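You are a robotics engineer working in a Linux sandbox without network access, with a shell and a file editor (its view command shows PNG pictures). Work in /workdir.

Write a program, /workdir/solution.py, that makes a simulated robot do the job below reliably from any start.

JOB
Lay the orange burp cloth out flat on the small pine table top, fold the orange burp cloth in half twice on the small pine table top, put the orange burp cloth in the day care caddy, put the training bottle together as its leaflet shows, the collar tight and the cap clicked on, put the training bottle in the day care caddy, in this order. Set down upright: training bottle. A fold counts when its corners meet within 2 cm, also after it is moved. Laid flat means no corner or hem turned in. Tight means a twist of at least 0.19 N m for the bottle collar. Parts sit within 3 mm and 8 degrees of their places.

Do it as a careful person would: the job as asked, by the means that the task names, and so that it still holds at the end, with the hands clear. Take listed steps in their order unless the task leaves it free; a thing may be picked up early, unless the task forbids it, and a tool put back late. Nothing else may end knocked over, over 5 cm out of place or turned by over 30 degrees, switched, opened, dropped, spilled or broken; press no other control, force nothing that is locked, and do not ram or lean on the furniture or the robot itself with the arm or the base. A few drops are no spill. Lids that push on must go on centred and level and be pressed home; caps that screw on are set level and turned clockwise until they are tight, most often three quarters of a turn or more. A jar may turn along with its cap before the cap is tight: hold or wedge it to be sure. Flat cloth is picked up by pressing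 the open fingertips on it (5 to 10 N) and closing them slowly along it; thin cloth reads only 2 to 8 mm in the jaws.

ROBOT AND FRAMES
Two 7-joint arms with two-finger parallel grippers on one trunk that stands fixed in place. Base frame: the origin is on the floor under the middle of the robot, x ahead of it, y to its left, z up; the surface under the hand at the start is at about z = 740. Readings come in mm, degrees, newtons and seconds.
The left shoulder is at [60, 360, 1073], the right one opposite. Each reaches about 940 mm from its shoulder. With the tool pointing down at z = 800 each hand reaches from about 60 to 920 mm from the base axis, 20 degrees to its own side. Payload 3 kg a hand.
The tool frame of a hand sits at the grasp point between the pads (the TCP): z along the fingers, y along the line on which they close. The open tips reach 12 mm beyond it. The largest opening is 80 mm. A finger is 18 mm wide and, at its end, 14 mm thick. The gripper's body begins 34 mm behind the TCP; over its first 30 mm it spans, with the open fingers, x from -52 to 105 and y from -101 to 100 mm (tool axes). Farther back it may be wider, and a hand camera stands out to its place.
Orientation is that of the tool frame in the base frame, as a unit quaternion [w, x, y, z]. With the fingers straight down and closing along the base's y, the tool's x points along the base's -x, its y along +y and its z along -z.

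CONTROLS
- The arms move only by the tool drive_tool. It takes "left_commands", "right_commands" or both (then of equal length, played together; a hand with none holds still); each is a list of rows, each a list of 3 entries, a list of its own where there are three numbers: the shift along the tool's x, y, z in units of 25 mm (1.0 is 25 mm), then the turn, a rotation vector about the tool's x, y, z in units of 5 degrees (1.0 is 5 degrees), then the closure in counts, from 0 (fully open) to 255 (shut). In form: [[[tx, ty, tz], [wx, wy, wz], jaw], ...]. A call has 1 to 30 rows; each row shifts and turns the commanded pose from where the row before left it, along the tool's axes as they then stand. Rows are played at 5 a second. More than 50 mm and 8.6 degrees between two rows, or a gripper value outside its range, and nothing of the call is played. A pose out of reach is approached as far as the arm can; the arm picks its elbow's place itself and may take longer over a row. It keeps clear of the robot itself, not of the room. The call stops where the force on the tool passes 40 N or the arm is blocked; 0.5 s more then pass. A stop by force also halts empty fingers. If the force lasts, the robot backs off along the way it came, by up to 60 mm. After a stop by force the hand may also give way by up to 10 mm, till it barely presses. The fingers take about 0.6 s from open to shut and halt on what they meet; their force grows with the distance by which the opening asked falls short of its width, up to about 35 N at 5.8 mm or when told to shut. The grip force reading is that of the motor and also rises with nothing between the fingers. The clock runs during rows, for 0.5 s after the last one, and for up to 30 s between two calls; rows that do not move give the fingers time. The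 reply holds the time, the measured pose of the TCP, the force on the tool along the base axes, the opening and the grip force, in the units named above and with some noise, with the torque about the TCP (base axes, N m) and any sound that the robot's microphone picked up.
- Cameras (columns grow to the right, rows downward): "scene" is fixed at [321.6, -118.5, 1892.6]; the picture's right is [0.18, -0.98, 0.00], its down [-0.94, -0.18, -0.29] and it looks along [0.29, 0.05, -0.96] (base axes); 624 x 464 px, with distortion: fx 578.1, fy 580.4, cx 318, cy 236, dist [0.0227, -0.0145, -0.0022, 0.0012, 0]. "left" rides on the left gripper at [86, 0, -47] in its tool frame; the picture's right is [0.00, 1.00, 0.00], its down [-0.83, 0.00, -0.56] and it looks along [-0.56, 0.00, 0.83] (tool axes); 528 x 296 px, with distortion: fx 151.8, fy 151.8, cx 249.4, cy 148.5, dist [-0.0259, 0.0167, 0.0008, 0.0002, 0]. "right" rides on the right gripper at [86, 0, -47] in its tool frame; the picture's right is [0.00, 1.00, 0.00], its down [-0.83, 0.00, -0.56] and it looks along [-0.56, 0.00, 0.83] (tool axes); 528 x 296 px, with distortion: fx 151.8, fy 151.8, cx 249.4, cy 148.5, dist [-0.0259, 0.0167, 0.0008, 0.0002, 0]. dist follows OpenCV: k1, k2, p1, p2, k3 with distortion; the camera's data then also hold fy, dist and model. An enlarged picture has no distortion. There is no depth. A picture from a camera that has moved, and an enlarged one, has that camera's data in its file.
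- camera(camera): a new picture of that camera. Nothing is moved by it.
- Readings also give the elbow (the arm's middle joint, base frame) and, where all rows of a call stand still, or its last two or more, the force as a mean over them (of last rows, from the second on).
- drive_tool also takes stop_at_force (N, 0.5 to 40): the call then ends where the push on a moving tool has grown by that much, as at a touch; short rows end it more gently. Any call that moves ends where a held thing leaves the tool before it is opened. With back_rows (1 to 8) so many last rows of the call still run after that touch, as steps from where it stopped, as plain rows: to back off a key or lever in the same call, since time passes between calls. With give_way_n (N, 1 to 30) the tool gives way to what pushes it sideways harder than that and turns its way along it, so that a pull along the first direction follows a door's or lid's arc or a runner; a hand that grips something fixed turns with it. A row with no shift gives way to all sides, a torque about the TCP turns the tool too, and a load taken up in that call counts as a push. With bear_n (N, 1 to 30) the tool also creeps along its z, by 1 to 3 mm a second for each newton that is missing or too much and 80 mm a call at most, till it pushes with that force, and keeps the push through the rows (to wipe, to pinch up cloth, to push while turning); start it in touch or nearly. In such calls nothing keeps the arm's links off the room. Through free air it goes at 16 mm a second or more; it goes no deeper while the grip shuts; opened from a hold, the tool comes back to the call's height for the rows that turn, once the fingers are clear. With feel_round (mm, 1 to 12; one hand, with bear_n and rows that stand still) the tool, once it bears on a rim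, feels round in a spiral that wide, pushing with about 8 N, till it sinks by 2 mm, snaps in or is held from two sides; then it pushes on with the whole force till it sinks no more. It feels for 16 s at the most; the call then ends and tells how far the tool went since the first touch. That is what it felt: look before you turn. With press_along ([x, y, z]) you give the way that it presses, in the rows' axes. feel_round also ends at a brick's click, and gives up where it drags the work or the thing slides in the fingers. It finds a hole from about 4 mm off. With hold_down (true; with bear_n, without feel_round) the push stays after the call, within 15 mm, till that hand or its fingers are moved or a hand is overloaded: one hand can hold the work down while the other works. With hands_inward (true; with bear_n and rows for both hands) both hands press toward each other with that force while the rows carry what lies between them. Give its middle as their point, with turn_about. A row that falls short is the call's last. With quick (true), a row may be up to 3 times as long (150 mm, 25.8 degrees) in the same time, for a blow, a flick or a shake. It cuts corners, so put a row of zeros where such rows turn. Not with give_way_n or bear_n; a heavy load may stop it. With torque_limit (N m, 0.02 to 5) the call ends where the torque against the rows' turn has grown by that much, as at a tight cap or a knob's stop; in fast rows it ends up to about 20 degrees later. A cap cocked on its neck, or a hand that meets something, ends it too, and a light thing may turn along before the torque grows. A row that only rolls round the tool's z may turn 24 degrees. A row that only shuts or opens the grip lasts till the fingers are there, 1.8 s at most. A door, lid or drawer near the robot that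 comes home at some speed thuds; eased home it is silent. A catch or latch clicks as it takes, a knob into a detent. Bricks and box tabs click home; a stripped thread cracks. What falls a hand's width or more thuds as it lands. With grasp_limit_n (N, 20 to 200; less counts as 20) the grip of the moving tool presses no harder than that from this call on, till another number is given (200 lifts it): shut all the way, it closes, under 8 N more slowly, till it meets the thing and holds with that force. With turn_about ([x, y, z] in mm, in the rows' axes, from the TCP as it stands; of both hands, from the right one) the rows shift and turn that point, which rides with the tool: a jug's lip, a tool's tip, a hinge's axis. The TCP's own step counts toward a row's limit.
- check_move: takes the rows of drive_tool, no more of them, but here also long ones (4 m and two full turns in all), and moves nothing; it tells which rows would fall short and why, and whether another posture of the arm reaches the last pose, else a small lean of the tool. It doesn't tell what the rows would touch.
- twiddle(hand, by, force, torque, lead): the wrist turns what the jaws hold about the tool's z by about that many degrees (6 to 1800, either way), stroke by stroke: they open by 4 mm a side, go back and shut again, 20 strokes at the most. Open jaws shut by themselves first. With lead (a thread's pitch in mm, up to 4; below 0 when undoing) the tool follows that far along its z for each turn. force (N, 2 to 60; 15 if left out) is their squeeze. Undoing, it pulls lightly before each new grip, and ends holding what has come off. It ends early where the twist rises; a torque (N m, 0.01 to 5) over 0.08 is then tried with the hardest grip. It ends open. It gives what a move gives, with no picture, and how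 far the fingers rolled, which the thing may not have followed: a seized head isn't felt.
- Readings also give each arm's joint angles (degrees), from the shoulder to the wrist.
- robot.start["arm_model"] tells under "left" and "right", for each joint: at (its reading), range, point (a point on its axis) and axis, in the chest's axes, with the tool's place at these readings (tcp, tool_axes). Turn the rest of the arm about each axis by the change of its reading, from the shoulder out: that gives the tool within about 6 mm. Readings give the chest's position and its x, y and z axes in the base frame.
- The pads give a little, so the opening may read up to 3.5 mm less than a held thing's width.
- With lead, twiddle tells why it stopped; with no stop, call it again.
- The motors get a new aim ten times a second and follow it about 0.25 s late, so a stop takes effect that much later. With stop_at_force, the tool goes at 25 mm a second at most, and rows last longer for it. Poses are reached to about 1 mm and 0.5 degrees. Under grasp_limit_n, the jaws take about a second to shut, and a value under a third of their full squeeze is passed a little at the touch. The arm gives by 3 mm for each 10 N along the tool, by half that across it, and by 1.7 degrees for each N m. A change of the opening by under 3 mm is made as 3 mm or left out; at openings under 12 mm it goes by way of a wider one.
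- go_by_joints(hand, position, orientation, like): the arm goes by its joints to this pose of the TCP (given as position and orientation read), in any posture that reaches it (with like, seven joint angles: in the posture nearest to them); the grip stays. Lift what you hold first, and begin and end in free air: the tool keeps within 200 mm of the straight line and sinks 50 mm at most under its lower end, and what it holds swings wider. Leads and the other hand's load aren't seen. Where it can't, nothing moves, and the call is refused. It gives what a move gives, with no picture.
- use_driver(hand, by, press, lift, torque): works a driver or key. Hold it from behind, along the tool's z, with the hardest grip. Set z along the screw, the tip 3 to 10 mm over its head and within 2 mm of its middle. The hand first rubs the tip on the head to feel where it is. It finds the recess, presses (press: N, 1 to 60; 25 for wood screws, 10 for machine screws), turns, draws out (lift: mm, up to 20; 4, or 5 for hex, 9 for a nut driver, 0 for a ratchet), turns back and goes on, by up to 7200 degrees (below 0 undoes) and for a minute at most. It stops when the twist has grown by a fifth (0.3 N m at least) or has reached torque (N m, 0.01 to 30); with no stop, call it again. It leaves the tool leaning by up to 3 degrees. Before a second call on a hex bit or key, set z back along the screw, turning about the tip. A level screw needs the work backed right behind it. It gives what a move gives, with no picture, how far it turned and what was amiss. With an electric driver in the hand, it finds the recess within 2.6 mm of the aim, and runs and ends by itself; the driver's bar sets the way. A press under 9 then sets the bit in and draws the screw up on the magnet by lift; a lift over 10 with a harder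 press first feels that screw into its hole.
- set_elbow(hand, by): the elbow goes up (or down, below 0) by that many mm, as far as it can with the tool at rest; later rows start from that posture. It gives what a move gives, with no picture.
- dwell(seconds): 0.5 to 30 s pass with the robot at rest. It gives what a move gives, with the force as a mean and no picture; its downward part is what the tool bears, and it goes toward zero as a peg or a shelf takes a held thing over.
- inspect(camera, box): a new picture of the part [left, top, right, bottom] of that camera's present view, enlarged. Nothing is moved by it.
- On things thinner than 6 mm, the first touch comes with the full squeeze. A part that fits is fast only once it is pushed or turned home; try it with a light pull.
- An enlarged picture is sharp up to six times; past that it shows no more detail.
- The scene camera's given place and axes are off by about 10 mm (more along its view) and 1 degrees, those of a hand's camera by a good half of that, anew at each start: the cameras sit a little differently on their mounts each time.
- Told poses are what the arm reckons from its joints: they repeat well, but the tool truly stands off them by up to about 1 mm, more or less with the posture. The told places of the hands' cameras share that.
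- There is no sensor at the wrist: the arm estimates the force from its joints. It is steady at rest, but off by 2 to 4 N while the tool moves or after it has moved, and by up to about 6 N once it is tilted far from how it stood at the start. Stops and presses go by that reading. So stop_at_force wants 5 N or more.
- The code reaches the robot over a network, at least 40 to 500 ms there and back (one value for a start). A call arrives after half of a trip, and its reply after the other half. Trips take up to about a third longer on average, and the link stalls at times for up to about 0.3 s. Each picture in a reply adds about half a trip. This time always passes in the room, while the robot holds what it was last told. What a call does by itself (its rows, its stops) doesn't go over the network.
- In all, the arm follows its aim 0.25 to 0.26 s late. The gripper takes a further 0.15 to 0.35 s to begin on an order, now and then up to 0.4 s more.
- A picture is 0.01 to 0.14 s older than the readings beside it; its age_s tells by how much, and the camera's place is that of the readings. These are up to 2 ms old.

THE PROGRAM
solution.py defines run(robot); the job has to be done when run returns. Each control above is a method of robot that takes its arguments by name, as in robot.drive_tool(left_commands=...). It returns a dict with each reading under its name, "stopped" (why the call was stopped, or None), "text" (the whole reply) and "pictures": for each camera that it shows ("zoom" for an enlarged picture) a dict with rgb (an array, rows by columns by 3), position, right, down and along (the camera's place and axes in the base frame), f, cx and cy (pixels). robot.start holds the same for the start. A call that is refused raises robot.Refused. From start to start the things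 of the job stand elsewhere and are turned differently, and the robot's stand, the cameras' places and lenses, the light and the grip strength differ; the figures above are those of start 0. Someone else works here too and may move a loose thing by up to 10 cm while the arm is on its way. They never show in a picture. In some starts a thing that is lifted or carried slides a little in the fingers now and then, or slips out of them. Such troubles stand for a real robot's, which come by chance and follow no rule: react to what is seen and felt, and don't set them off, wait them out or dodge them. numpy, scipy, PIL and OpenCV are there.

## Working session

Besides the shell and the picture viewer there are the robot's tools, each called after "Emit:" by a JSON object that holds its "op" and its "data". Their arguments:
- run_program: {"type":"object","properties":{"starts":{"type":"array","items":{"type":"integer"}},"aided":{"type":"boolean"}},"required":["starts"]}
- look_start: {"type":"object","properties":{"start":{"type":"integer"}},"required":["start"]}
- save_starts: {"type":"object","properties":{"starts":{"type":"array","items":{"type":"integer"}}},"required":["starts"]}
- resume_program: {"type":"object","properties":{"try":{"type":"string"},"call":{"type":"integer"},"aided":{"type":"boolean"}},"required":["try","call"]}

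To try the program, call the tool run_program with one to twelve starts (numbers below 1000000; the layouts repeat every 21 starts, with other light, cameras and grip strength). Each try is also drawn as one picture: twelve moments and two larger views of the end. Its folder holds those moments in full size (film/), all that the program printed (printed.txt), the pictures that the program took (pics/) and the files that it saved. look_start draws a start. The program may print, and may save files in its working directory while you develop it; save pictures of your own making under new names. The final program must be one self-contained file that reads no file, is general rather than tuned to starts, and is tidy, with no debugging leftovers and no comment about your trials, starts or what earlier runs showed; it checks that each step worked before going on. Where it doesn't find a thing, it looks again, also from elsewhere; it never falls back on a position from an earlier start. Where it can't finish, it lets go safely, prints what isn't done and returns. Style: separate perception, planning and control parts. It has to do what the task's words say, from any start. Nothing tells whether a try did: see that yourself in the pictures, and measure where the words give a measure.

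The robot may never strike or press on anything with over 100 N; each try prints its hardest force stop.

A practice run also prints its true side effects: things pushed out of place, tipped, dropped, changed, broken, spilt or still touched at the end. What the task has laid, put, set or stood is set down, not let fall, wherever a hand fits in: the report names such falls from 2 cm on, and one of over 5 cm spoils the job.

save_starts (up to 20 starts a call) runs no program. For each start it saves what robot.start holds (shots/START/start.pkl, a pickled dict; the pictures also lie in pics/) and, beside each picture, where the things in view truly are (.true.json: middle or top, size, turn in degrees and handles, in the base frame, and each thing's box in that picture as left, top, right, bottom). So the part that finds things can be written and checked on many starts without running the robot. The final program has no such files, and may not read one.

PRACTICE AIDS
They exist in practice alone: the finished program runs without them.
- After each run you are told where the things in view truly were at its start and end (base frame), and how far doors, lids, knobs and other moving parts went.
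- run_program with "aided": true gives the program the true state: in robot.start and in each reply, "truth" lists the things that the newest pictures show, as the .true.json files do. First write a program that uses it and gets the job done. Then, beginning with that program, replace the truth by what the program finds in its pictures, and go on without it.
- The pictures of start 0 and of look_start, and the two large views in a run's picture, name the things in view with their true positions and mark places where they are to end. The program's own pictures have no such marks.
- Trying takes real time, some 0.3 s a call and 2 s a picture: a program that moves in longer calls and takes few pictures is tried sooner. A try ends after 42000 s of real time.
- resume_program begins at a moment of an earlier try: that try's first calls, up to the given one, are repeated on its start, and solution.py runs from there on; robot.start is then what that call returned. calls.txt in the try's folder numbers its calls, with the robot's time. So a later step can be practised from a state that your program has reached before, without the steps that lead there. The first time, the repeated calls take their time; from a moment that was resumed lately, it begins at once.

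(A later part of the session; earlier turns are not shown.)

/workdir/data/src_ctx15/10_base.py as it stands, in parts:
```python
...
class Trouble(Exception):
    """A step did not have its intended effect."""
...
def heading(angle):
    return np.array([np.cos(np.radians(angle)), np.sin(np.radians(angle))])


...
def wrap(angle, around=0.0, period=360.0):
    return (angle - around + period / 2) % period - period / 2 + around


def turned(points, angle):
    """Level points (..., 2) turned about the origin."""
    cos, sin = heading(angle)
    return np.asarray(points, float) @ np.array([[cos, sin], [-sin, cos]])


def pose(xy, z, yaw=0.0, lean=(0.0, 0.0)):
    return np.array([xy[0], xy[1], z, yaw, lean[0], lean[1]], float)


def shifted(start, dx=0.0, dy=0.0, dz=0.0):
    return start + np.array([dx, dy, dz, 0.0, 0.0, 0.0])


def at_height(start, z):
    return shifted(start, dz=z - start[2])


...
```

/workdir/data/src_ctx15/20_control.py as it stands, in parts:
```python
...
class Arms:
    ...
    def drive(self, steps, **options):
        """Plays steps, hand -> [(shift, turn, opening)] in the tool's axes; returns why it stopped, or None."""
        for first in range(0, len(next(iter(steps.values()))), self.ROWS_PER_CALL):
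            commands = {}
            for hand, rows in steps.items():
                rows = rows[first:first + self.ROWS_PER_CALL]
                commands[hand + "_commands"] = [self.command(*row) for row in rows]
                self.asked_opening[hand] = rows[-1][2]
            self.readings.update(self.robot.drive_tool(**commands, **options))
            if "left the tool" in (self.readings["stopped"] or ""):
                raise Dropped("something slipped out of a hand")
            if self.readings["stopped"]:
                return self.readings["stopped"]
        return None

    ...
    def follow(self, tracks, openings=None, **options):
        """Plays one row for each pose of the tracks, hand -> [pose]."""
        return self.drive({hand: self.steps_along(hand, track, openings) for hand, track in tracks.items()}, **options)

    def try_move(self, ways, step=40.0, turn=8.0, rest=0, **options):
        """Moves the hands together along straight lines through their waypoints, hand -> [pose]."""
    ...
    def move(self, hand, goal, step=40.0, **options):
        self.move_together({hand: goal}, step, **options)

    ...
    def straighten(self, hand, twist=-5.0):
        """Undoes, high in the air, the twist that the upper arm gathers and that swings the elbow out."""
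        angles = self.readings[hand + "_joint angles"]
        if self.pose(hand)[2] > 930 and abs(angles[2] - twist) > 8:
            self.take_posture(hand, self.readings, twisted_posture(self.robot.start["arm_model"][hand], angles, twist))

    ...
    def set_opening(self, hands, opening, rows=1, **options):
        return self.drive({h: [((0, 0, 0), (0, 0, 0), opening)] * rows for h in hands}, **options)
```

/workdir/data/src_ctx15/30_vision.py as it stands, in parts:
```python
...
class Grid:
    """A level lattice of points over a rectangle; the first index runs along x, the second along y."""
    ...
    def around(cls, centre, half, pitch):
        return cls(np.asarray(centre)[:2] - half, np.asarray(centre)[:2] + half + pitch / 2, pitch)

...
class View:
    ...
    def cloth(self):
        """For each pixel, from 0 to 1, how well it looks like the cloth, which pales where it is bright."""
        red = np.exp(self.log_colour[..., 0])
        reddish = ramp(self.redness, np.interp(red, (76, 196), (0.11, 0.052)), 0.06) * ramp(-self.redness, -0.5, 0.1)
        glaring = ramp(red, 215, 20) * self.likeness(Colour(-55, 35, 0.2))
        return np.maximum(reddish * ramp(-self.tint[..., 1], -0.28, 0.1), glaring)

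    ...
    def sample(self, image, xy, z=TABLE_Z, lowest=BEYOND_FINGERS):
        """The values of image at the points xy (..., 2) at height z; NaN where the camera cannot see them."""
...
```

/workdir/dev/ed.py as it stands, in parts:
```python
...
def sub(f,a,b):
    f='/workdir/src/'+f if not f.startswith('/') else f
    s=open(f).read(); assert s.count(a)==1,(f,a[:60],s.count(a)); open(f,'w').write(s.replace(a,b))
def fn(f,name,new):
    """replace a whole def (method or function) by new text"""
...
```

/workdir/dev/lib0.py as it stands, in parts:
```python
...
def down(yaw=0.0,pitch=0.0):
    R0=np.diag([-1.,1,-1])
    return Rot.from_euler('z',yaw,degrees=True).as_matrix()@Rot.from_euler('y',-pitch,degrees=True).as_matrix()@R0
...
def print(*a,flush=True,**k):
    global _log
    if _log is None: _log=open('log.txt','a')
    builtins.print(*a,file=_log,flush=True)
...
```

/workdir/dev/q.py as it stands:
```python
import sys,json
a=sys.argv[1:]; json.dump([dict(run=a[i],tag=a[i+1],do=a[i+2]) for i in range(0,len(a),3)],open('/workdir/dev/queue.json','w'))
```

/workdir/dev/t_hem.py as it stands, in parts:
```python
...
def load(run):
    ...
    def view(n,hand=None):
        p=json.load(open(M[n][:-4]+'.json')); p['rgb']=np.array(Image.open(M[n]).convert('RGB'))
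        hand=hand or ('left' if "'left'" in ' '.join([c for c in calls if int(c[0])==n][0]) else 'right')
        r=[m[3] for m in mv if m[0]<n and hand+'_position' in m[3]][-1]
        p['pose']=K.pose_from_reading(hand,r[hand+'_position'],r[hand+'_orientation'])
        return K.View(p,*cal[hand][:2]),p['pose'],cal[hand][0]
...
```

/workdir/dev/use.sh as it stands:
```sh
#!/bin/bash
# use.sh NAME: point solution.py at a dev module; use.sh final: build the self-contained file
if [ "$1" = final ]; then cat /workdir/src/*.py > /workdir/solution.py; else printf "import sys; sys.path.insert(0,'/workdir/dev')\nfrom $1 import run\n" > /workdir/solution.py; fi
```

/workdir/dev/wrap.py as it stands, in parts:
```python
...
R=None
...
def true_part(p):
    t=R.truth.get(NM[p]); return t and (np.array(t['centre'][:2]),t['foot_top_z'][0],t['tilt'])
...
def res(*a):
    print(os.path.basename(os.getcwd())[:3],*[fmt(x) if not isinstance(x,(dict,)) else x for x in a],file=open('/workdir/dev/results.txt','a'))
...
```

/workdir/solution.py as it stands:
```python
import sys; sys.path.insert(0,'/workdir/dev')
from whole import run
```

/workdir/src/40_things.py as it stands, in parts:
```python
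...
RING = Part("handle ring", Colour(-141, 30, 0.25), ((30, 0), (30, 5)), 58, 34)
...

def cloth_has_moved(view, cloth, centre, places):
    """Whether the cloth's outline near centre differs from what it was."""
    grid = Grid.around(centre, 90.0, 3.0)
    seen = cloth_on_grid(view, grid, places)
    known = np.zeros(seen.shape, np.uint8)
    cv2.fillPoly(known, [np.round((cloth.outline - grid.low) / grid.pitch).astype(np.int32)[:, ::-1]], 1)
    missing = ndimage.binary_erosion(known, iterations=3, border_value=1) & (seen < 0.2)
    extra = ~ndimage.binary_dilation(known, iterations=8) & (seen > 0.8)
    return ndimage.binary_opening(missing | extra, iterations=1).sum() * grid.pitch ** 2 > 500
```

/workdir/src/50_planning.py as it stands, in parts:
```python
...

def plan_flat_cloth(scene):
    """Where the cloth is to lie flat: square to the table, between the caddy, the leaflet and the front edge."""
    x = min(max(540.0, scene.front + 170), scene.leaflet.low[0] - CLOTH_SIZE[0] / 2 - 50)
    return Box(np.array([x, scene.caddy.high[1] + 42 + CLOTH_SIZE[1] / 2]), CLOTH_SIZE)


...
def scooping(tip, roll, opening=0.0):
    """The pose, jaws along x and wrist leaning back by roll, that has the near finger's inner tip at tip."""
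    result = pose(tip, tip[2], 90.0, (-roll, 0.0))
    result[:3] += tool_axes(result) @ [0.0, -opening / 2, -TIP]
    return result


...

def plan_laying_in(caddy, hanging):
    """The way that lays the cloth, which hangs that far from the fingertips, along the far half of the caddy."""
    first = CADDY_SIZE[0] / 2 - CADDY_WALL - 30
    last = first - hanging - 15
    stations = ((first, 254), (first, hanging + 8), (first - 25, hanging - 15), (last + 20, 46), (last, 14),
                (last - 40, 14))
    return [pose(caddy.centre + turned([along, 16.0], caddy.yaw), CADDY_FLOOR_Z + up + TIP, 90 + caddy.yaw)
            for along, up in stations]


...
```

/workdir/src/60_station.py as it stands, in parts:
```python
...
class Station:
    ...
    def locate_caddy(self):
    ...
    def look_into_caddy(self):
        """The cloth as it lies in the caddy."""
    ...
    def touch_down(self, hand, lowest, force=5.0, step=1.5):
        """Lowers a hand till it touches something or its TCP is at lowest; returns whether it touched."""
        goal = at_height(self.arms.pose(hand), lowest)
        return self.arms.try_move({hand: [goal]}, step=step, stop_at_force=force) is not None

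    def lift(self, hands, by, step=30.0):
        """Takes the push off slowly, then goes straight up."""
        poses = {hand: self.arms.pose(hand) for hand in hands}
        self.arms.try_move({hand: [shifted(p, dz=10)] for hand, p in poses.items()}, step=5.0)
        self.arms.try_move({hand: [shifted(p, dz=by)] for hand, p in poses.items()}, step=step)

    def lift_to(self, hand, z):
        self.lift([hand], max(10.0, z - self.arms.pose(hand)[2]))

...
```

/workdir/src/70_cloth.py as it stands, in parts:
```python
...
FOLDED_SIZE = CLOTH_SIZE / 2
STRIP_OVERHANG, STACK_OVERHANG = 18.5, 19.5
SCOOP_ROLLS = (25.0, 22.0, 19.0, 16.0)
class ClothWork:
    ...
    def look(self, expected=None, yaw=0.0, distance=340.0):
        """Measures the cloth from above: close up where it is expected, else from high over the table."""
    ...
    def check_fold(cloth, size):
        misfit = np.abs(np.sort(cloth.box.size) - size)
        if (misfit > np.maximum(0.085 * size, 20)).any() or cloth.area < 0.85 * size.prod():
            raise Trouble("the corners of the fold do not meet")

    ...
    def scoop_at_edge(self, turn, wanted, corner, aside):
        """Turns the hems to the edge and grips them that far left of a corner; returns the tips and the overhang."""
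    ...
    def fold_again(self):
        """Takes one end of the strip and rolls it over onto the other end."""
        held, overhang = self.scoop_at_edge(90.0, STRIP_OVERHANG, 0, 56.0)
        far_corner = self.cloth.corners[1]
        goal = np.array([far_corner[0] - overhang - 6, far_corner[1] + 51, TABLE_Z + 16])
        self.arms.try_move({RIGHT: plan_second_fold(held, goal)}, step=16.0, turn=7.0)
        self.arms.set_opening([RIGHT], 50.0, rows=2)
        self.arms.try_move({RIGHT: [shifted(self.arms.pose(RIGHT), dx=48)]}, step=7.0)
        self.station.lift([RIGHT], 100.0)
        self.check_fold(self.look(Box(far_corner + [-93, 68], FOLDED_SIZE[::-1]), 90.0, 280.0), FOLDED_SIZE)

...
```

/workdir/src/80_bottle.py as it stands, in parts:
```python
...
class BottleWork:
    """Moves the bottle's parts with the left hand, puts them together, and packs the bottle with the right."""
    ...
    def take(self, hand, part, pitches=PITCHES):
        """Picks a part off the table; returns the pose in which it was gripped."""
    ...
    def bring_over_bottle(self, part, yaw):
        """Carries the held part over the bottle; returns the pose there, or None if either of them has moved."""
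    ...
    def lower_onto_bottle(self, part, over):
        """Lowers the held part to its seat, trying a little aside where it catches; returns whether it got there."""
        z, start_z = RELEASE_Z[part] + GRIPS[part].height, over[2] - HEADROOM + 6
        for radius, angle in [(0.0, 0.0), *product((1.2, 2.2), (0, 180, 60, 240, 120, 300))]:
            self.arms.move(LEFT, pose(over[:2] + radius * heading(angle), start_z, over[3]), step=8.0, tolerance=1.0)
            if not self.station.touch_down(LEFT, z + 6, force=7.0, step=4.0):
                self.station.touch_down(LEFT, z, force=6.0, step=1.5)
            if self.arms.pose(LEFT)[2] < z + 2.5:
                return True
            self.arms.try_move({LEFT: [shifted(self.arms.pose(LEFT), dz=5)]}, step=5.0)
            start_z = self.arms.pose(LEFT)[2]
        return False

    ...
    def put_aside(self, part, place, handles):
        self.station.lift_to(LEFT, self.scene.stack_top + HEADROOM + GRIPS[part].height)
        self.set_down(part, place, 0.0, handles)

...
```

```bash
cd /workdir; awk '($1>=352 && $1<=376) || ($1>=428 && $1<=445) || ($1>=559 && $1<=575)' runs/156_start265/calls.log | sed "s/{'stop_at_force'://; s/drive_tool//; s/ E\[.*of: [^]]*\]\"//" | cut -c1-150; cat > dev/low.py <<'EOF'
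import glob,re,sys
for d in sorted(sum([glob.glob('/workdir/runs/%s*'%a) for a in sys.argv[1:]],[])):
    try: L=open(d+'/steps.log').read().split('\n')
    except Exception: continue
    out=[]
    for a,b in zip(L,L[1:]):
        if ' lower_onto_bottle ' in b:
            n=int(b.split()[0])-int(a.split()[0])
            if n>5: out.append('%s:%d%s'%(b.split('[')[0].split()[-1],n,'' if 'True' in b else 'F'))
    if out: print(d[-12:],*out)
EOF
python dev/low.py 156 142 131
```

```text
352 557.4   l[3] [458.2, 305.7, 790.2] F[0.3, -1.0, 1.7] Tz0.0 w79.7 g0.0]
353 559.6   9.0} l[8] [458.8, 305.1, 753.6] F[1.2, -0.6, 2.1] Tz0.05 w79.7 g0.1]
354 561.9  {'grasp_limit_n': 20} l[3] [458.6, 305.1, 753.7] F[1.0, -0.6, 2.3] Tz0.04 w58.8 g19.4]
355 562.9   l[2] [459.1, 304.8, 767.5] F[-0.6, -0.5, -1.1] Tz-0.1 w58.8 g19.3]
356 565.2   l[8] [396.4, 225.0, 767.6] F[1.5, -0.6, -0.9] Tz-0.07 w58.8 g19.7]
357 568.0   l[11] [473.5, 100.6, 767.2] F[-0.5, 0.5, 0.4] Tz-0.07 w58.8 g19.9]
358 570.3   l[8] [474.1, 100.4, 878.1] F[-0.4, -0.2, -0.8] Tz-0.17 w58.8 g19.8]
359 572.8   l[9] [534.5, 0.8, 877.5] F[0.2, 0.8, -0.1] Tz-0.11 w58.8 g19.4]
360 573.6   l[1] [535.0, 0.4, 877.9] F[0.1, 0.1, -0.2] Tz-0.25 w58.8 g19.1]
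361 None inspect {'camera': 'left', 'box': [88, 86, 427, 276]} 
362 575.1   l[3] [535.1, 0.4, 857.2] F[0.1, -0.8, 0.7] Tz0.02 w58.8 g19.5]
363 576.9   7.0} l[6] [534.5, 0.6, 845.2] F[0.9, -0.6, 1.6] Tz-0.05 w58.8 g19.5, "stopped in row 6 (left hand): the force on the tool changed by as mu
364 577.8   l[1] [534.7, 0.7, 850.2] F[1.2, 0.0, -0.5] Tz-0.1 w58.8 g19.0]
365 578.6   l[1] [535.7, 0.8, 850.4] F[1.1, -0.3, -0.2] Tz-0.15 w58.8 g18.9]
366 580.0   7.0} l[4] [535.8, -0.1, 845.0] F[1.7, 0.3, 0.2] Tz-0.05 w58.6 g19.4, "stopped in row 4 (left hand): the force on the tool changed by as mu
367 581.1   l[1] [535.6, 0.0, 850.0] F[1.7, 0.1, -0.7] Tz-0.1 w58.6 g19.2]
368 581.9   l[1] [534.2, 1.4, 850.2] F[2.1, -0.6, -0.3] Tz-0.17 w58.6 g19.1]
369 582.8   l[1] [533.1, 0.8, 850.1] F[2.2, -0.3, -0.2] Tz-0.08 w58.6 g18.5]
370 584.2   7.0} l[4] [533.7, 0.5, 844.5] F[0.6, 0.4, 0.9] Tz0.01 w58.6 g18.7, "stopped in row 4 (left hand): the force on the tool changed by as much
371 585.1   l[1] [533.7, 0.6, 849.4] F[0.9, -0.4, -0.1] Tz-0.23 w58.6 g18.9]
372 585.9   l[1] [535.1, 2.4, 849.2] F[0.7, -0.8, 0.4] Tz-0.06 w58.6 g18.8]
373 587.4   7.0} l[4] [535.0, 1.9, 844.8] F[0.8, 0.6, 1.9] Tz-0.02 w58.6 g19.4, "stopped in row 4 (left hand): the force on the tool changed by as muc
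374 588.2   l[1] [535.0, 1.9, 849.1] F[0.7, 0.3, -0.2] Tz-0.26 w58.6 g18.8]
375 589.1   l[1] [533.8, 0.1, 848.9] F[1.6, 0.2, -0.5] Tz-0.09 w58.6 g18.8]
376 590.4   7.0} l[3] [534.7, -0.8, 845.5] F[0.6, -0.2, 0.8] Tz-0.14 w58.6 g19.4, "stopped in row 3 (left hand): the force on the tool changed by as m
428 None inspect {'camera': 'left', 'box': [87, 86, 428, 277]} 
429 669.3   l[3] [532.3, 9.3, 857.2] F[0.1, -0.6, 1.9] Tz0.02 w57.8 g19.7]
430 671.0   7.0} l[6] [532.6, 8.8, 845.5] F[-0.1, -0.1, 1.7] Tz-0.02 w57.4 g18.4, "stopped in row 5 (left hand): the force on the tool changed by as m
431 671.9   l[1] [532.5, 9.1, 851.0] F[-0.5, 0.7, -0.6] Tz-0.33 w57.4 g18.2]
432 672.7   l[1] [533.3, 9.3, 850.9] F[-1.0, 0.2, -0.2] Tz-0.25 w57.4 g18.2]
433 673.9   7.0} l[4] [533.1, 9.4, 847.1] F[0.0, 0.4, 0.9] Tz-0.12 w57.4 g18.4, "stopped in row 3 (left hand): the force on the tool changed by as muc
434 674.8   l[1] [533.0, 9.3, 852.2] F[0.2, -0.5, 0.0] Tz-0.19 w57.4 g19.0]
435 675.6   l[1] [531.2, 8.9, 852.4] F[0.9, -0.2, 0.3] Tz-0.19 w57.4 g18.3]
436 677.0   7.0} l[4] [531.6, 8.8, 845.9] F[0.8, -0.9, 0.9] Tz-0.14 w57.4 g18.1, "stopped in row 4 (left hand): the force on the tool changed by as mu
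437 677.9   l[1] [531.7, 8.9, 850.7] F[0.6, -1.1, -0.7] Tz-0.18 w57.4 g18.3]
438 678.7   l[1] [533.3, 10.5, 851.5] F[0.5, -1.2, 0.0] Tz-0.04 w57.4 g18.2]
439 680.1   7.0} l[4] [533.2, 10.6, 846.1] F[0.4, -0.4, 1.5] Tz-0.17 w57.4 g18.8, "stopped in row 4 (left hand): the force on the tool changed by as m
440 680.9   l[1] [533.2, 10.5, 850.5] F[0.5, -0.2, -0.3] Tz-0.17 w57.4 g18.5]
441 681.8   l[1] [531.8, 8.0, 850.8] F[0.8, 0.7, 0.7] Tz-0.13 w57.4 g17.8]
442 683.0   7.0} l[4] [531.8, 8.2, 846.5] F[1.3, -0.1, 1.2] Tz-0.07 w57.4 g18.4, "stopped in row 3 (left hand): the force on the tool changed by as mu
443 683.9   l[1] [531.7, 8.2, 851.9] F[1.4, -0.3, -0.4] Tz-0.09 w57.4 g18.4]
444 684.7   l[1] [531.5, 9.9, 851.6] F[0.6, -1.4, 0.2] Tz-0.11 w57.4 g17.8]
445 686.2   7.0} l[4] [531.6, 10.2, 845.6] F[1.2, 0.2, 1.2] Tz-0.11 w57.4 g17.9, "stopped in row 4 (left hand): the force on the tool changed by as mu
559 None inspect {'camera': 'left', 'box': [89, 85, 430, 276]} 
560 849.0   l[3] [532.5, 8.3, 857.3] F[0.3, -0.9, 2.1] Tz-0.21 w58.3 g17.0]
561 850.9   7.0} l[6] [532.4, 7.8, 836.8] F[0.7, -0.5, 2.2] Tz0.02 w58.3 g16.7]
562 853.1   6.0} l[4] [532.7, 8.1, 832.0] F[0.7, -0.9, 4.9] Tz0.01 w58.1 g19.4]
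563 854.3   l[1] [532.7, 8.1, 830.9] F[0.4, -0.6, 2.2] Tz0.06 w75.1 g0.0]
564 855.4   l[2] [532.4, 8.1, 841.3] F[0.8, -1.4, -0.6] Tz-0.18 w75.1 g0.1]
565 856.4   l[2] [532.8, 7.8, 881.4] F[0.5, -1.5, 1.0] Tz-0.24 w75.1 g0.0]
566 857.2   l[1] [532.6, 7.9, 909.0] F[0.5, -1.6, -0.3] Tz-0.11 w75.1 g0.1]
567 858.1   l[1] [533.1, 8.1, 907.8] F[0.4, -1.6, 0.3] Tz-0.05 w75.1 g0.1]
568 None inspect {'camera': 'left', 'box': [82, 81, 431, 276]} 
569 860.8   l[9] [768.7, 265.0, 909.2] F[0.4, -0.9, -0.1] Tz-0.01 w42.0 g0.0]
570 861.6   l[1] [768.0, 268.2, 907.7] F[0.9, -1.6, 0.0] Tz-0.09 w42.0 g0.1]
571 862.7   l[2] [769.1, 267.2, 866.7] F[0.6, -1.3, 0.9] Tz-0.04 w42.0 g0.1]
572 None inspect {'camera': 'left', 'box': [133, 51, 373, 186]} 
573 864.3   l[4] [767.0, 268.3, 778.3] F[0.9, -0.9, 1.0] Tz0.14 w42.0 g0.1]
574 865.6   9.0} l[3] [767.1, 267.5, 767.4] F[1.0, -0.6, 1.3] Tz-0.13 w42.0 g0.1]
575 868.0  {'grasp_limit_n': 20} l[3] [767.2, 267.4, 767.1] F[1.3, -0.6, 1.0] Tz-0.08 w21.6 g19.0]
131_start254 collar:11
131_start255 ring:40F
131_start256 ring:40F
131_start257 ring:39F
131_start259 collar:10
131_start262 ring:39F
142_start264 ring:40F
142_start265 ring:39F
142_start269 ring:41F
156_start265 ring:41F ring:39F ring:40F
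156_start276 ring:41F
156_start279 ring:10
```

```bash
cd /workdir; T="R.camera(camera='left');res(a.pose(LEFT)[:4],a.readings['left_force'],true_part(RING),true_part(BOTTLE));"; python dev/q.py 156_start265 band "a.asked_opening[LEFT]=0.;$T a.set_opening([LEFT],66.,rows=3);$T" 156_start265 band "a.asked_opening[LEFT]=0.;b=BottleWork(st);a.hold([LEFT],3,bear_n=6);$T b.roll(15.,3.,bear_n=6);$T b.roll(15.,3.,bear_n=6);$T b.roll(30.,3.,bear_n=6);$T"; : > dev/results.txt; dev/use.sh cl
```

```text
(no output)
```

Emit:
{"op": "resume_program", "data": {"try": "156_start265", "call": 363, "aided": true}}

```text
start 265: the program ran to its end; ended at 580 s after 4 calls; force stops 0; side effects: none; picture: runs/157_start265/film.png
truly, at the start (base frame, mm): orange burp cloth middle [556.0, -43.0, 751.0], its own corners [[452.0, -134.0, 744.0], [684.0, -219.0, 746.0], [660.0, 51.0, 741.0], [428.0, 133.0, 742.0]], 60% lying open; small pine table top top [710.0, -32.0, 740.0], turned 90.0 degrees; day caddy top [570.0, -345.0, 744.0], turned -90.0 degrees; training bottle middle [569.0, 264.0, 789.0], turned -131.0 degrees; name band middle [652.0, 155.0, 749.0], turned -127.0 degrees; handle ring middle [458.0, 305.0, 757.0], turned -78.0 degrees; air vent middle [766.0, 267.0, 751.0], turned -74.0 degrees; bottle nipple middle [493.0, 175.0, 758.0], turned -95.0 degrees; bottle collar middle [600.0, 369.0, 752.0], turned 12.0 degrees; travel cap middle [763.0, 345.0, 761.0], turned -23.0 degrees; lemon bar middle [500.0, 533.0, 754.0], turned -89.0 degrees; chocolate chip blondie middle [610.0, 533.0, 754.0], turned -93.0 degrees; day care caddy middle [570.0, -345.0, 770.0], turned -90.0 degrees; small baking sheet middle [555.0, 570.0, 746.0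], turned -90.0 degrees; fudge brownie middle [500.0, 608.0, 754.0], turned -87.0 degrees; raspberry bar middle [610.0, 608.0, 754.0], turned -91.0 degrees
truly, at the end (base frame, mm): orange burp cloth middle [585.0, -341.0, 747.0], its own corners [[493.0, -283.0, 745.0], [492.0, -287.0, 745.0], [489.0, -290.0, 747.0], [487.0, -281.0, 746.0]], 27% lying open; small pine table top top [710.0, -32.0, 740.0], turned 90.0 degrees; day caddy top [570.0, -345.0, 744.0], turned -90.0 degrees; training bottle middle [534.0, 2.0, 789.0], turned -137.0 degrees; name band middle [534.0, 2.0, 754.0], turned 123.0 degrees; handle ring middle [536.0, -4.0, 848.0], turned -74.0 degrees; air vent middle [766.0, 267.0, 751.0], turned -74.0 degrees; bottle nipple middle [546.0, 221.0, 758.0], turned -99.0 degrees; bottle collar middle [600.0, 369.0, 752.0], turned 12.0 degrees; travel cap middle [763.0, 345.0, 761.0], turned -23.0 degrees; day care caddy middle [570.0, -345.0, 770.0], turned -90.0 degrees; bottle leaflet middle [940.0, 51.0, 873.0], turned -94.0 degrees
```

Emit:
{"op": "resume_program", "data": {"try": "156_start265", "call": 363, "aided": true}}

```text
start 265: the program ran to its end; ended at 586 s after 9 calls; force stops 0; side effects: tb handles is still touched; picture: runs/158_start265/film.png
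truly, at the start (base frame, mm): orange burp cloth middle [556.0, -43.0, 751.0], its own corners [[452.0, -134.0, 744.0], [684.0, -219.0, 746.0], [660.0, 51.0, 741.0], [428.0, 133.0, 742.0]], 60% lying open; small pine table top top [710.0, -32.0, 740.0], turned 90.0 degrees; day caddy top [570.0, -345.0, 744.0], turned -90.0 degrees; training bottle middle [569.0, 264.0, 789.0], turned -131.0 degrees; name band middle [652.0, 155.0, 749.0], turned -127.0 degrees; handle ring middle [458.0, 305.0, 757.0], turned -78.0 degrees; air vent middle [766.0, 267.0, 751.0], turned -74.0 degrees; bottle nipple middle [493.0, 175.0, 758.0], turned -95.0 degrees; bottle collar middle [600.0, 369.0, 752.0], turned 12.0 degrees; travel cap middle [763.0, 345.0, 761.0], turned -23.0 degrees; lemon bar middle [500.0, 533.0, 754.0], turned -89.0 degrees; chocolate chip blondie middle [610.0, 533.0, 754.0], turned -93.0 degrees; day care caddy middle [570.0, -345.0, 770.0], turned -90.0 degrees; small baking sheet middle [555.0, 570.0, 746.0], turned -90.0 degrees; fudge brownie middle [500.0, 608.0, 754.0], turned -87.0 degrees; raspberry bar middle [610.0, 608.0, 754.0], turned -91.0 degrees
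truly, at the end (base frame, mm): orange burp cloth middle [585.0, -341.0, 747.0], its own corners [[493.0, -283.0, 745.0], [492.0, -287.0, 745.0], [489.0, -290.0, 747.0], [487.0, -281.0, 746.0]], 27% lying open; small pine table top top [710.0, -32.0, 740.0], turned 90.0 degrees; day caddy top [570.0, -345.0, 744.0], turned -90.0 degrees; training bottle middle [536.0, 1.0, 789.0], turned 163.0 degrees; name band middle [535.0, 1.0, 754.0], turned 64.0 degrees; handle ring middle [530.0, -4.0, 848.0], turned -135.0 degrees; air vent middle [766.0, 267.0, 751.0], turned -74.0 degrees; bottle nipple middle [546.0, 221.0, 758.0], turned -99.0 degrees; bottle collar middle [600.0, 369.0, 752.0], turned 12.0 degrees; travel cap middle [763.0, 345.0, 761.0], turned -23.0 degrees; day care caddy middle [570.0, -345.0, 770.0], turned -90.0 degrees; bottle leaflet middle [940.0, 51.0, 873.0], turned -94.0 degrees
```

```bash
cd /workdir; cat dev/results.txt
```

```text
157 [534.5   0.7 845.4 -81.9] (0.90 -0.40 1.50) ([536.  -4.] 811.00 21) ([534.   2.] 740.00 0)
157 [534.5   0.7 845.5 -81.9] (0.80 -0.60 1.60) ([536.  -4.] 811.00 21) ([534.   2.] 740.00 0)
158 [534.7   0.5 845.  -81.9] (-0.10 0.30 5.60) ([536.  -5.] 810.00 23) ([534.   2.] 740.00 0)
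158 [535.4  -0.3 845.  -96.9] (0.50 -1.50 6.70) ([535.  -5.] 810.00 23) ([535.   2.] 740.00 0)
158 [ 535.    -0.1  845.  -112. ] (0.40 -1.60 4.10) ([533.  -5.] 810.00 23) ([535.   2.] 740.00 0)
158 [ 534.8    0.1  845.1 -141.9] (0.00 -1.60 4.40) ([530.  -4.] 809.00 23) ([536.   1.] 740.00 0)
```

```bash
cd /workdir; cat > dev/x2.py <<'EOF'
from wrap import *
import wrap
def go(st,offs,rad=1.8):
    a=st.arms; b=BottleWork(st); R=wrap.R; a.asked_opening[LEFT]=0.; st.load[LEFT]=RING
    for off in offs:
        over=b.bring_over_bottle(RING,b.bench_yaw)
        if over is None or true_part(RING)[2]>6:
            b.put_aside(RING,st.scene.places[RING],0.); b.take(LEFT,RING,[0]); over=b.bring_over_bottle(RING,b.bench_yaw)
        t0=true_part(RING)[2]
        over=shifted(over,*turned(off,over[3])); z=838+13.5
        a.move(LEFT,at_height(over,z+6),step=8.,tolerance=1.)
        s=a.follow({LEFT:[pose(over[:2]+rad*heading(60.*i),z+2.5-i/6,over[3]) for i in range(29)]+[at_height(over,z-3)]},stop_at_force=7.)
        if not s: st.touch_down(LEFT,837.,force=7.,step=4.)
        R.camera(camera='left'); res(off,t0,'->',bool(s),a.pose(LEFT)[2],true_part(RING)[2],true_part(BOTTLE))
        st.lift_to(LEFT,877.)
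EOF
python dev/q.py 156_start265 band "import x2;x2.go(st,[(0,0),(1,0),(-1,0),(0,1),(0,-1),(1.6,0),(-1.6,0),(1,1),(-1,-1),(-2.2,0),(0,0)])"; : > dev/results.txt
```

```text
(no output)
```

Emit:
{"op": "resume_program", "data": {"try": "156_start265", "call": 361, "aided": true}}

```text
start 265: the program ran to its end; ended at 845 s after 158 calls; force stops 0; side effects: tb handles is still touched; picture: runs/159_start265/film.png
truly, at the start (base frame, mm): orange burp cloth middle [556.0, -43.0, 751.0], its own corners [[452.0, -134.0, 744.0], [684.0, -219.0, 746.0], [660.0, 51.0, 741.0], [428.0, 133.0, 742.0]], 60% lying open; small pine table top top [710.0, -32.0, 740.0], turned 90.0 degrees; day caddy top [570.0, -345.0, 744.0], turned -90.0 degrees; training bottle middle [569.0, 264.0, 789.0], turned -131.0 degrees; name band middle [652.0, 155.0, 749.0], turned -127.0 degrees; handle ring middle [458.0, 305.0, 757.0], turned -78.0 degrees; air vent middle [766.0, 267.0, 751.0], turned -74.0 degrees; bottle nipple middle [493.0, 175.0, 758.0], turned -95.0 degrees; bottle collar middle [600.0, 369.0, 752.0], turned 12.0 degrees; travel cap middle [763.0, 345.0, 761.0], turned -23.0 degrees; lemon bar middle [500.0, 533.0, 754.0], turned -89.0 degrees; chocolate chip blondie middle [610.0, 533.0, 754.0], turned -93.0 degrees; day care caddy middle [570.0, -345.0, 770.0], turned -90.0 degrees; small baking sheet middle [555.0, 570.0, 746.0], turned -90.0 degrees; fudge brownie middle [500.0, 608.0, 754.0], turned -87.0 degrees; raspberry bar middle [610.0, 608.0, 754.0], turned -91.0 degrees
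truly, at the end (base frame, mm): orange burp cloth middle [585.0, -341.0, 747.0], its own corners [[493.0, -283.0, 745.0], [492.0, -287.0, 745.0], [489.0, -290.0, 747.0], [487.0, -281.0, 746.0]], 27% lying open; small pine table top top [710.0, -32.0, 740.0], turned 90.0 degrees; day caddy top [570.0, -345.0, 744.0], turned -90.0 degrees; training bottle middle [534.0, 6.0, 789.0], turned -153.0 degrees; name band middle [533.0, 6.0, 754.0], turned 107.0 degrees; handle ring middle [534.0, 7.0, 880.0], turned -77.0 degrees; air vent middle [766.0, 267.0, 751.0], turned -74.0 degrees; bottle nipple middle [546.0, 221.0, 758.0], turned -99.0 degrees; bottle collar middle [600.0, 369.0, 752.0], turned 12.0 degrees; travel cap middle [763.0, 345.0, 761.0], turned -23.0 degrees; day care caddy middle [570.0, -345.0, 770.0], turned -90.0 degrees; bottle leaflet middle [940.0, 51.0, 873.0], turned -94.0 degrees
```

```bash
cd /workdir; cat dev/results.txt
```

```text
159 (0 0) 0 -> False 843.90 10 ([534.   0.] 740.00 0)
159 (1 0) 0 -> False 837.30 8 ([534.   0.] 740.00 0)
159 (-1 0) 0 -> False 837.10 2 ([533.   0.] 740.00 0)
159 (0 1) 2 -> False 838.30 2 ([534.  -1.] 740.00 0)
159 (0 -1) 3 -> False 837.00 2 ([533.  -2.] 740.00 0)
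159 (1.60 0) 1 -> False 837.30 3 ([534.  -1.] 740.00 0)
159 (-1.60 0) 3 -> False 837.50 0 ([533.   0.] 740.00 0)
159 (1 1) 0 -> False 835.90 4 ([535.   1.] 740.00 0)
159 (-1 -1) 4 -> False 836.90 4 ([534.   4.] 740.00 1)
159 (-2.20 0) 3 -> False 844.30 23 ([534.   5.] 740.00 0)
159 (0 0) 0 -> False 837.00 4 ([534.   6.] 740.00 0)
```

```bash
cd /workdir; sed -i 's/z+2.5-i\/6,over\[3\]) for i in range(29)\]+\[at_height(over,z-3)\]/z+2.5-i\/10,over[3]) for i in range(59)]+[at_height(over,z-4)]/; s/rad=1.8/rad=2.3/' dev/x2.py; python dev/q.py 156_start265 band "import x2;x2.go(st,[(0,0),(1,0),(-1,0),(0,1),(0,-1),(1.6,0),(-1.6,0),(1,1),(-1,-1),(-2.2,0),(0,0),(2.2,0),(0,0),(0,0)])"; : > dev/results.txt
```

```text
(no output)
```

Emit:
{"op": "resume_program", "data": {"try": "156_start265", "call": 361, "aided": true}}

```text
start 265: the program ran to its end; ended at 921 s after 168 calls; force stops 0; side effects: tb handles is still touched; picture: runs/160_start265/film.png
truly, at the start (base frame, mm): orange burp cloth middle [556.0, -43.0, 751.0], its own corners [[452.0, -134.0, 744.0], [684.0, -219.0, 746.0], [660.0, 51.0, 741.0], [428.0, 133.0, 742.0]], 60% lying open; small pine table top top [710.0, -32.0, 740.0], turned 90.0 degrees; day caddy top [570.0, -345.0, 744.0], turned -90.0 degrees; training bottle middle [569.0, 264.0, 789.0], turned -131.0 degrees; name band middle [652.0, 155.0, 749.0], turned -127.0 degrees; handle ring middle [458.0, 305.0, 757.0], turned -78.0 degrees; air vent middle [766.0, 267.0, 751.0], turned -74.0 degrees; bottle nipple middle [493.0, 175.0, 758.0], turned -95.0 degrees; bottle collar middle [600.0, 369.0, 752.0], turned 12.0 degrees; travel cap middle [763.0, 345.0, 761.0], turned -23.0 degrees; lemon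 bar middle [500.0, 533.0, 754.0], turned -89.0 degrees; chocolate chip blondie middle [610.0, 533.0, 754.0], turned -93.0 degrees; day care caddy middle [570.0, -345.0, 770.0], turned -90.0 degrees; small baking sheet middle [555.0, 570.0, 746.0], turned -90.0 degrees; fudge brownie middle [500.0, 608.0, 754.0], turned -87.0 degrees; raspberry bar middle [610.0, 608.0, 754.0], turned -91.0 degrees
truly, at the end (base frame, mm): orange burp cloth middle [585.0, -341.0, 747.0], its own corners [[493.0, -283.0, 745.0], [492.0, -287.0, 745.0], [489.0, -290.0, 747.0], [487.0, -281.0, 746.0]], 27% lying open; small pine table top top [710.0, -32.0, 740.0], turned 90.0 degrees; day caddy top [570.0, -345.0, 744.0], turned -90.0 degrees; training bottle middle [533.0, 1.0, 789.0], turned 175.0 degrees; name band middle [533.0, 1.0, 754.0], turned 76.0 degrees; handle ring middle [534.0, -1.0, 882.0], turned -68.0 degrees; air vent middle [766.0, 267.0, 751.0], turned -74.0 degrees; bottle nipple middle [546.0, 221.0, 758.0], turned -99.0 degrees; bottle collar middle [600.0, 369.0, 752.0], turned 12.0 degrees; travel cap middle [763.0, 345.0, 761.0], turned -23.0 degrees; day care caddy middle [570.0, -345.0, 770.0], turned -90.0 degrees; bottle leaflet middle [940.0, 51.0, 873.0], turned -94.0 degrees
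```

```bash
cd /workdir; cat dev/results.txt
```

```text
160 (0 0) 0 -> False 836.90 4 ([534.   1.] 740.00 0)
160 (1 0) 4 -> False 837.10 10 ([536.   0.] 740.00 1)
160 (-1 0) 0 -> False 837.10 5 ([537.   0.] 740.00 0)
160 (0 1) 4 -> False 846.20 20 ([537.   1.] 740.00 0)
160 (0 -1) 0 -> False 837.80 3 ([535.   0.] 740.00 0)
160 (1.60 0) 3 -> False 837.00 3 ([534.  -1.] 740.00 0)
160 (-1.60 0) 3 -> False 836.90 3 ([533.   1.] 740.00 0)
160 (1 1) 3 -> False 836.90 2 ([534.  -1.] 740.00 0)
160 (-1 -1) 2 -> False 836.60 2 ([533.   0.] 740.00 0)
160 (-2.20 0) 1 -> False 836.90 3 ([533.   1.] 740.00 0)
160 (0 0) 2 -> False 837.60 3 ([532.   0.] 740.00 0)
160 (2.20 0) 3 -> True 850.50 4 ([532.   0.] 740.00 0)
160 (0 0) 4 -> True 851.70 1 ([532.  -1.] 740.00 2)
160 (0 0) 2 -> True 850.90 1 ([533.   1.] 740.00 0)
```

```bash
cd /workdir/dev; cat > /tmp/e3.py <<'EOF'
from ed import *
sub('80_bottle.py','''            self.arms.move(LEFT, pose(over[:2] + radius * heading(angle), start_z, over[3]), step=8.0, tolerance=1.0)
            if not self.station.touch_down(LEFT, z + 6, force=7.0, step=4.0):
''','''            start = pose(over[:2] + radius * heading(angle), start_z, over[3])
            self.arms.move(LEFT, start, step=8.0, tolerance=1.0)
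            caught = part is RING and self.arms.follow({LEFT: plan_circling(start)}, stop_at_force=7.0)
            if not caught and not self.station.touch_down(LEFT, z + 6, force=7.0, step=4.0):
''')
sub('50_planning.py','''def plan_flat_cloth(scene):''','''def plan_circling(start):
    """Small sinking circles that ease a close-fitting ring over the bottle's mouth before it can tip and jam."""
    return [shifted(start, *(2.0 * heading(60.0 * row)), -3.0 - row / 8) for row in range(47)] + [shifted(start, dz=-9)]


def plan_flat_cloth(scene):''')
sub('70_cloth.py','STRIP_OVERHANG, STACK_OVERHANG = 18.5, 19.5','STRIP_OVERHANG, STACK_OVERHANG = 18.5, 21.0')
sub('70_cloth.py','far_corner[0] - overhang - 6,','far_corner[0] - overhang - 12,')
sub('70_cloth.py','''        self.arms.set_opening([RIGHT], 50.0, rows=2)
        self.arms.try_move({RIGHT: [shifted(self.arms.pose(RIGHT), dx=48)]}, step=7.0)
''','''        self.arms.set_opening([RIGHT], 16.0, rows=2)
        self.arms.try_move({RIGHT: [scooping(goal + [26, 0, 0], 12.0, 16.0)]}, step=5.0)
''')
fn('70_cloth.py','pack','''
    def lift_by_hems(self):
        """Lifts the folded cloth by all its hems, so that they stay together; returns how far it hangs down."""
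        for turn, more in ((180.0, 0.0), (0.0, 5.0), (0.0, 9.0)):
            held, overhang = self.scoop_at_edge(turn, STACK_OVERHANG + more, 3, -52.0)
            way = plan_lifting(held)
            self.arms.try_move({RIGHT: way[:2]}, step=16.0)
            if not shows_cloth(self.eyes.look(RIGHT), held[:2] + [22, 22]):
                self.arms.try_move({RIGHT: way[2:]}, step=16.0)
                return FOLDED_SIZE[1] - overhang - 2
            self.arms.try_move({RIGHT: [way[0], scooping(held + [8, 0, 11], 16.0)]}, step=12.0)
            self.arms.set_opening([RIGHT], 16.0, rows=2)
            self.arms.try_move({RIGHT: [scooping(held + [-26, 0, 8], 16.0, 16.0)]}, step=5.0)
            self.station.lift([RIGHT], 100.0)
            self.look(self.cloth.box, 90.0, 280.0)
        raise Trouble("the cloth could not be lifted by all its hems")

    def pack(self):
        """Lays the folded cloth into the caddy."""
        self.station.locate_caddy()
        way = plan_laying_in(self.scene.caddy, self.lift_by_hems())
        self.arms.straighten(RIGHT)
        self.arms.move(RIGHT, way[0], step=25.0)
        self.arms.straighten(RIGHT)
        self.arms.try_move({RIGHT: way[1:-1]}, step=12.0)
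        self.arms.set_opening([RIGHT], 16.0)
        self.arms.try_move({RIGHT: way[-1:]}, step=7.0)
        self.station.lift([RIGHT], 150.0)
        self.check_fold(self.station.look_into_caddy(), FOLDED_SIZE)
        self.scene.cloth_on_table = False
''')
sub('50_planning.py','''def plan_laying_in(caddy, hanging):''','''def plan_lifting(held):
    """The way that peels the cloth off the table by its scooped hems, till it hangs free."""
    return [scooping(held + [ahead, 0, rise], roll)
            for ahead, rise, roll in ((10, 50, 10), (60, 120, 0), (130, 175, 0), (150, 250, 0))]


def plan_laying_in(caddy, hanging):''')
sub('40_things.py','''def cloth_has_moved(''','''def shows_cloth(view, place):
    """Whether cloth covers the table around a place."""
    return np.nan_to_num(view.sample(view.cloth, Grid.around(place, 14.0, 2.0).xy)).mean() > 0.6


def cloth_has_moved(''')
EOF
PYTHONPATH=. python /tmp/e3.py; cd ..; awk 'length>120' src/*.py; grep "KEEP fold2" runs/156_start278/steps.log; python dev/q.py 156_start278 fold2 "K.STACK_OVERHANG=17;trace(K,'shows_cloth');c.look(Box(np.array([520.,-60]),FOLDED_SIZE[::-1]),90.,280.);c.pack()"
```

```text
218 KEEP fold2 218
```

Emit:
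{"op": "resume_program", "data": {"try": "156_start278", "call": 218, "aided": true}}

```text
start 278: the program crashed; ended at 599 s after 130 calls; force stops 0; side effects: none; picture: runs/161_start278/film.png
truly, at the start (base frame, mm): orange burp cloth middle [485.0, -97.0, 751.0], its own corners [[389.0, -194.0, 741.0], [624.0, -265.0, 746.0], [583.0, 4.0, 741.0], [345.0, 69.0, 742.0]], 61% lying open; small pine table top top [610.0, -82.0, 740.0], turned 90.0 degrees; day caddy top [470.0, -395.0, 744.0], turned -90.0 degrees; training bottle middle [489.0, 293.0, 789.0], turned 127.0 degrees; name band middle [617.0, 69.0, 749.0], turned -101.0 degrees; handle ring middle [346.0, 198.0, 757.0], turned -93.0 degrees; air vent middle [348.0, 321.0, 751.0], turned 83.0 degrees; bottle nipple middle [476.0, 174.0, 758.0], turned 34.0 degrees; bottle collar middle [698.0, 290.0, 752.0], turned -43.0 degrees; travel cap middle [695.0, 205.0, 761.0], turned -86.0 degrees; chocolate chip blondie middle [510.0, 483.0, 754.0], turned -93.0 degrees; bottle leaflet middle [849.0, 17.0, 873.0], turned -88.0 degrees; lemon bar middle [400.0, 483.0, 754.0], turned -89.0 degrees; day care caddy middle [470.0, -395.0, 770.0], turned -90.0 degrees; small baking sheet middle [455.0, 520.0, 746.0], turned -90.0 degrees; raspberry bar middle [510.0, 558.0, 754.0], turned -91.0 degrees
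truly, at the end (base frame, mm): orange burp cloth middle [298.0, -33.0, 742.0], its own corners [[363.0, 41.0, 741.0], [364.0, 39.0, 741.0], [356.0, 68.0, 742.0], [361.0, 73.0, 742.0]], 28% lying open; small pine table top top [610.0, -82.0, 740.0], turned 90.0 degrees; day caddy top [470.0, -395.0, 744.0], turned -90.0 degrees; training bottle middle [489.0, 293.0, 789.0], turned 127.0 degrees; name band middle [594.0, 180.0, 749.0], turned -12.0 degrees; handle ring middle [346.0, 198.0, 757.0], turned -93.0 degrees; air vent middle [348.0, 321.0, 751.0], turned 83.0 degrees; bottle nipple middle [476.0, 174.0, 758.0], turned 34.0 degrees; bottle collar middle [698.0, 290.0, 752.0], turned -43.0 degrees; travel cap middle [695.0, 205.0, 761.0], turned -86.0 degrees; lemon bar middle [400.0, 483.0, 754.0], turned -89.0 degrees; chocolate chip blondie middle [510.0, 483.0, 754.0], turned -93.0 degrees; small baking sheet middle [455.0, 520.0, 746.0], turned -90.0 degrees; fudge brownie middle [400.0, 558.0, 754.0], turned -87.0 degrees; raspberry bar middle [510.0, 558.0, 754.0], turned -91.0 degrees; day care caddy middle [470.0, -395.0, 770.0], turned -90.0 degrees
Traceback (most recent call last):
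  File "/workdir/dev/cl.py", line 11, in run
    try: exec(q['do'],dict(globals(),st=st,c=c,a=a,R=R,pic=pic,sc=sc,P=P))
         ~~~~^^^^^^^^^^^^^^^^^^^^^^^^^^^^^^^^^^^^^^^^^^^^^^^^^^^^^^^^^^^^^
  File "<string>", line 1, in <module>
  File "/workdir/dev/wrap.py", line 24, in w
    try: r=fn(*a,**k)
           ~~^^^^^^^^
  File "core.py", line 1696, in pack
    way = plan_laying_in(self.scene.caddy, self.lift_by_hems())
                                           ~~~~~~~~~~~~~~~~~^^
  File "/workdir/dev/wrap.py", line 24, in w
    try: r=fn(*a,**k)
           ~~^^^^^^^^
  File "core.py", line 1680, in lift_by_hems
    held, overhang = self.scoop_at_edge(turn, STACK_OVERHANG + more, 3, -52.0)
                     ~~~~~~~~~~~~~~~~~~^^^^^^^^^^^^^^^^^^^^^^^^^^^^^^^^^^^^^^^
  File "core.py", line 1652, in scoop_at_edge
    overhang = self.turn_to_edge(turn, wanted)
  File "/workdir/dev/wrap.py", line 24, in w
    try: r=fn(*a,**k)
           ~~^^^^^^^^
  File "core.py", line 1615, in turn_to_edge
    self.look(Box(goal, np.sort(box.size)[::-1]), 90.0, 280.0)
    ~~~~~~~~~^^^^^^^^^^^^^^^^^^^^^^^^^^^^^^^^^^^^^^^^^^^^^^^^^
  File "core.py", line 1486, in look
    view = self.station.look_down(RIGHT, expected.centre, distance, yaw, 22.0, expected.centre, half)
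  File "core.py", line 1307, in look_down
    self.travel(hand, plan_lookout(hand, camera_xy, distance, yaw, tilt), FULL_OPENING)
    ~~~~~~~~~~~^^^^^^^^^^^^^^^^^^^^^^^^^^^^^^^^^^^^^^^^^^^^^^^^^^^^^^^^^^^^^^^^^^^^^^^^
  File "core.py", line 1295, in travel
    self.arms.move(hand, waypoint, step=step)
    ~~~~~~~~~~~~~~^^^^^^^^^^^^^^^^^^^^^^^^^^^
  File "core.py", line 207, in move
    self.move_together({hand: goal}, step, **options)
    ~~~~~~~~~~~~~~~~~~^^^^^^^^^^^^^^^^^^^^^^^^^^^^^^^
  File "core.py", line 204, in move_together
    raise Trouble(f"a hand did not get where it was sent ({stopped or 'out of reach'})")
core.Trouble: a hand did not get where it was sent (out of reach)
```

```bash
cd /workdir; python dev/fs.py 161; grep -E "shows_cloth|scoop|turn_to" runs/161*/steps.log
```

```text
161 278 | oh 16.2 in[-4,0,11,12] w2.2g32 w2.2g32 | oh 21.3 in[8,12,27,27] w3.5g32 w3.4g31
50 turn_to_edge 180.00 17.00 -> 16.20
60 scoop 250.02 -44.87 -> [252.  -44.9 745. ]
62 shows_cloth [274.  -22.9] -> True
74 turn_to_edge 0.00 22.00 -> 21.30
84 scoop 249.73 -49.16 -> [251.7 -49.2 745. ]
86 shows_cloth [273.7 -27.2] -> True
130 ! turn_to_edge 0.00 26.00 a hand did not get where it was sent (out of reach)
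```

```bash
cd /workdir; grep -E "find_cloth" runs/161*/steps.log | tail -9 | cut -c1-250; tail -5 runs/161*/calls.log | cut -c1-150; ls runs/161*/pics | grep right.png | tr '\n' ' '; grep -n "camera" runs/161*/calls.txt | tail -12 | tr '\n' ' '
```

```text
4 find_cloth [520. -60.] [138. 113.] -> 0.266 Box[520.7 -60.4][199.  146.2]1.0 [[425,-134],[614,-124],[618,10],[425,10]] TRUE [[599,-126,741],[603,-123,741],[614,-120,743],[616,-124,742]] top 758 0.28 gaps [5, 5, 17]
30 find_cloth [332.3 -60. ] [144.5 118.1] -> 0.267 Box[331.4 -59.7][200.7 145.7]4.6 [[239,-135],[433,-123],[424,19],[238,0]] TRUE [[252,2,741],[247,-1,741],[237,-6,741],[235,-1,737]] top 758 0.27 gaps [6, 7, 18]
47 find_cloth [327. -60.] [145.3 117.9] -> 0.266 Box[327.5 -62. ][200.2 145.3]-0.9 [[229,-127],[422,-135],[428,7],[240,7]] TRUE [[255,8,741],[250,6,741],[239,3,741],[238,7,737]] top 758 0.26 gaps [5, 6, 17]
71 find_cloth [327.5 -62. ] [146.2 119.2] -> 0.242 Box[319.8 -61.8][183.3 144.4]1.2 [[239,-129],[408,-131],[407,10],[231,3]] TRUE [[241,8,739],[237,6,736],[222,3,720],[222,7,718]] top 755 0.25 gaps [5, 4, 28]
95 find_cloth [319.8 -61.8] [138.2 119.1] -> 0.206 Box[304.8 -68.3][161.  144.1]-1.4 [[246,-136],[380,-142],[383,0],[229,2]] TRUE [[245,6,742],[228,1,733],[218,5,714],[216,8,709]] top 758 0.23 gaps [20, 6, 44]
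112 find_cloth [298.5 -60. ] [125.5 117. ] -> 0.174 Box[303.9 -61. ][129.9 146. ]-1.1 [[244,-131],[363,-135],[369,8],[242,3]] TRUE [[242,8,699],[249,9,696],[232,2,670],[234,6,665]] top 756 0.19 gaps [8, 7, 35]
129 598.4 drive_tool  r[22] [297.2, -52.1, 944.1] F[-1.7, -2.0, -2.1] Tz0.12 w80.0 g0.0 E[-169, -149, 1168] J[-28, -76, 78, 149, 70, 84, 119] ["right 
130 599.3 drive_tool  r[22] [297.2, -52.1, 944.1] F[-1.8, -2.0, -2.1] Tz0.12 w80.0 g0.0 E[-169, -149, 1168] J[-28, -76, 78, 149, 70, 84, 119] ["right 
# ! turn_to_edge 0.00 26.00 a hand did not get where it was sent (out of reach)
# ! lift_by_hems a hand did not get where it was sent (out of reach)
# ! pack a hand did not get where it was sent (out of reach)
266_right.png 272_right.png 296_right.png 323_right.png 349_right.png 364_right.png 380_right.png 131:131 224.6 s camera 138:138 240.5 s camera 139:139 240.9 s camera 161:161 280.9 s camera 183:183 320.5 s camera 227:227 389.4 s camera 232:232 397.4 s camera 254:254 443.3 s camera 280:280 482.5 s camera 304:304 519.1 s camera 319:319 541.3 s camera 334:334 565.8 s camera 
```

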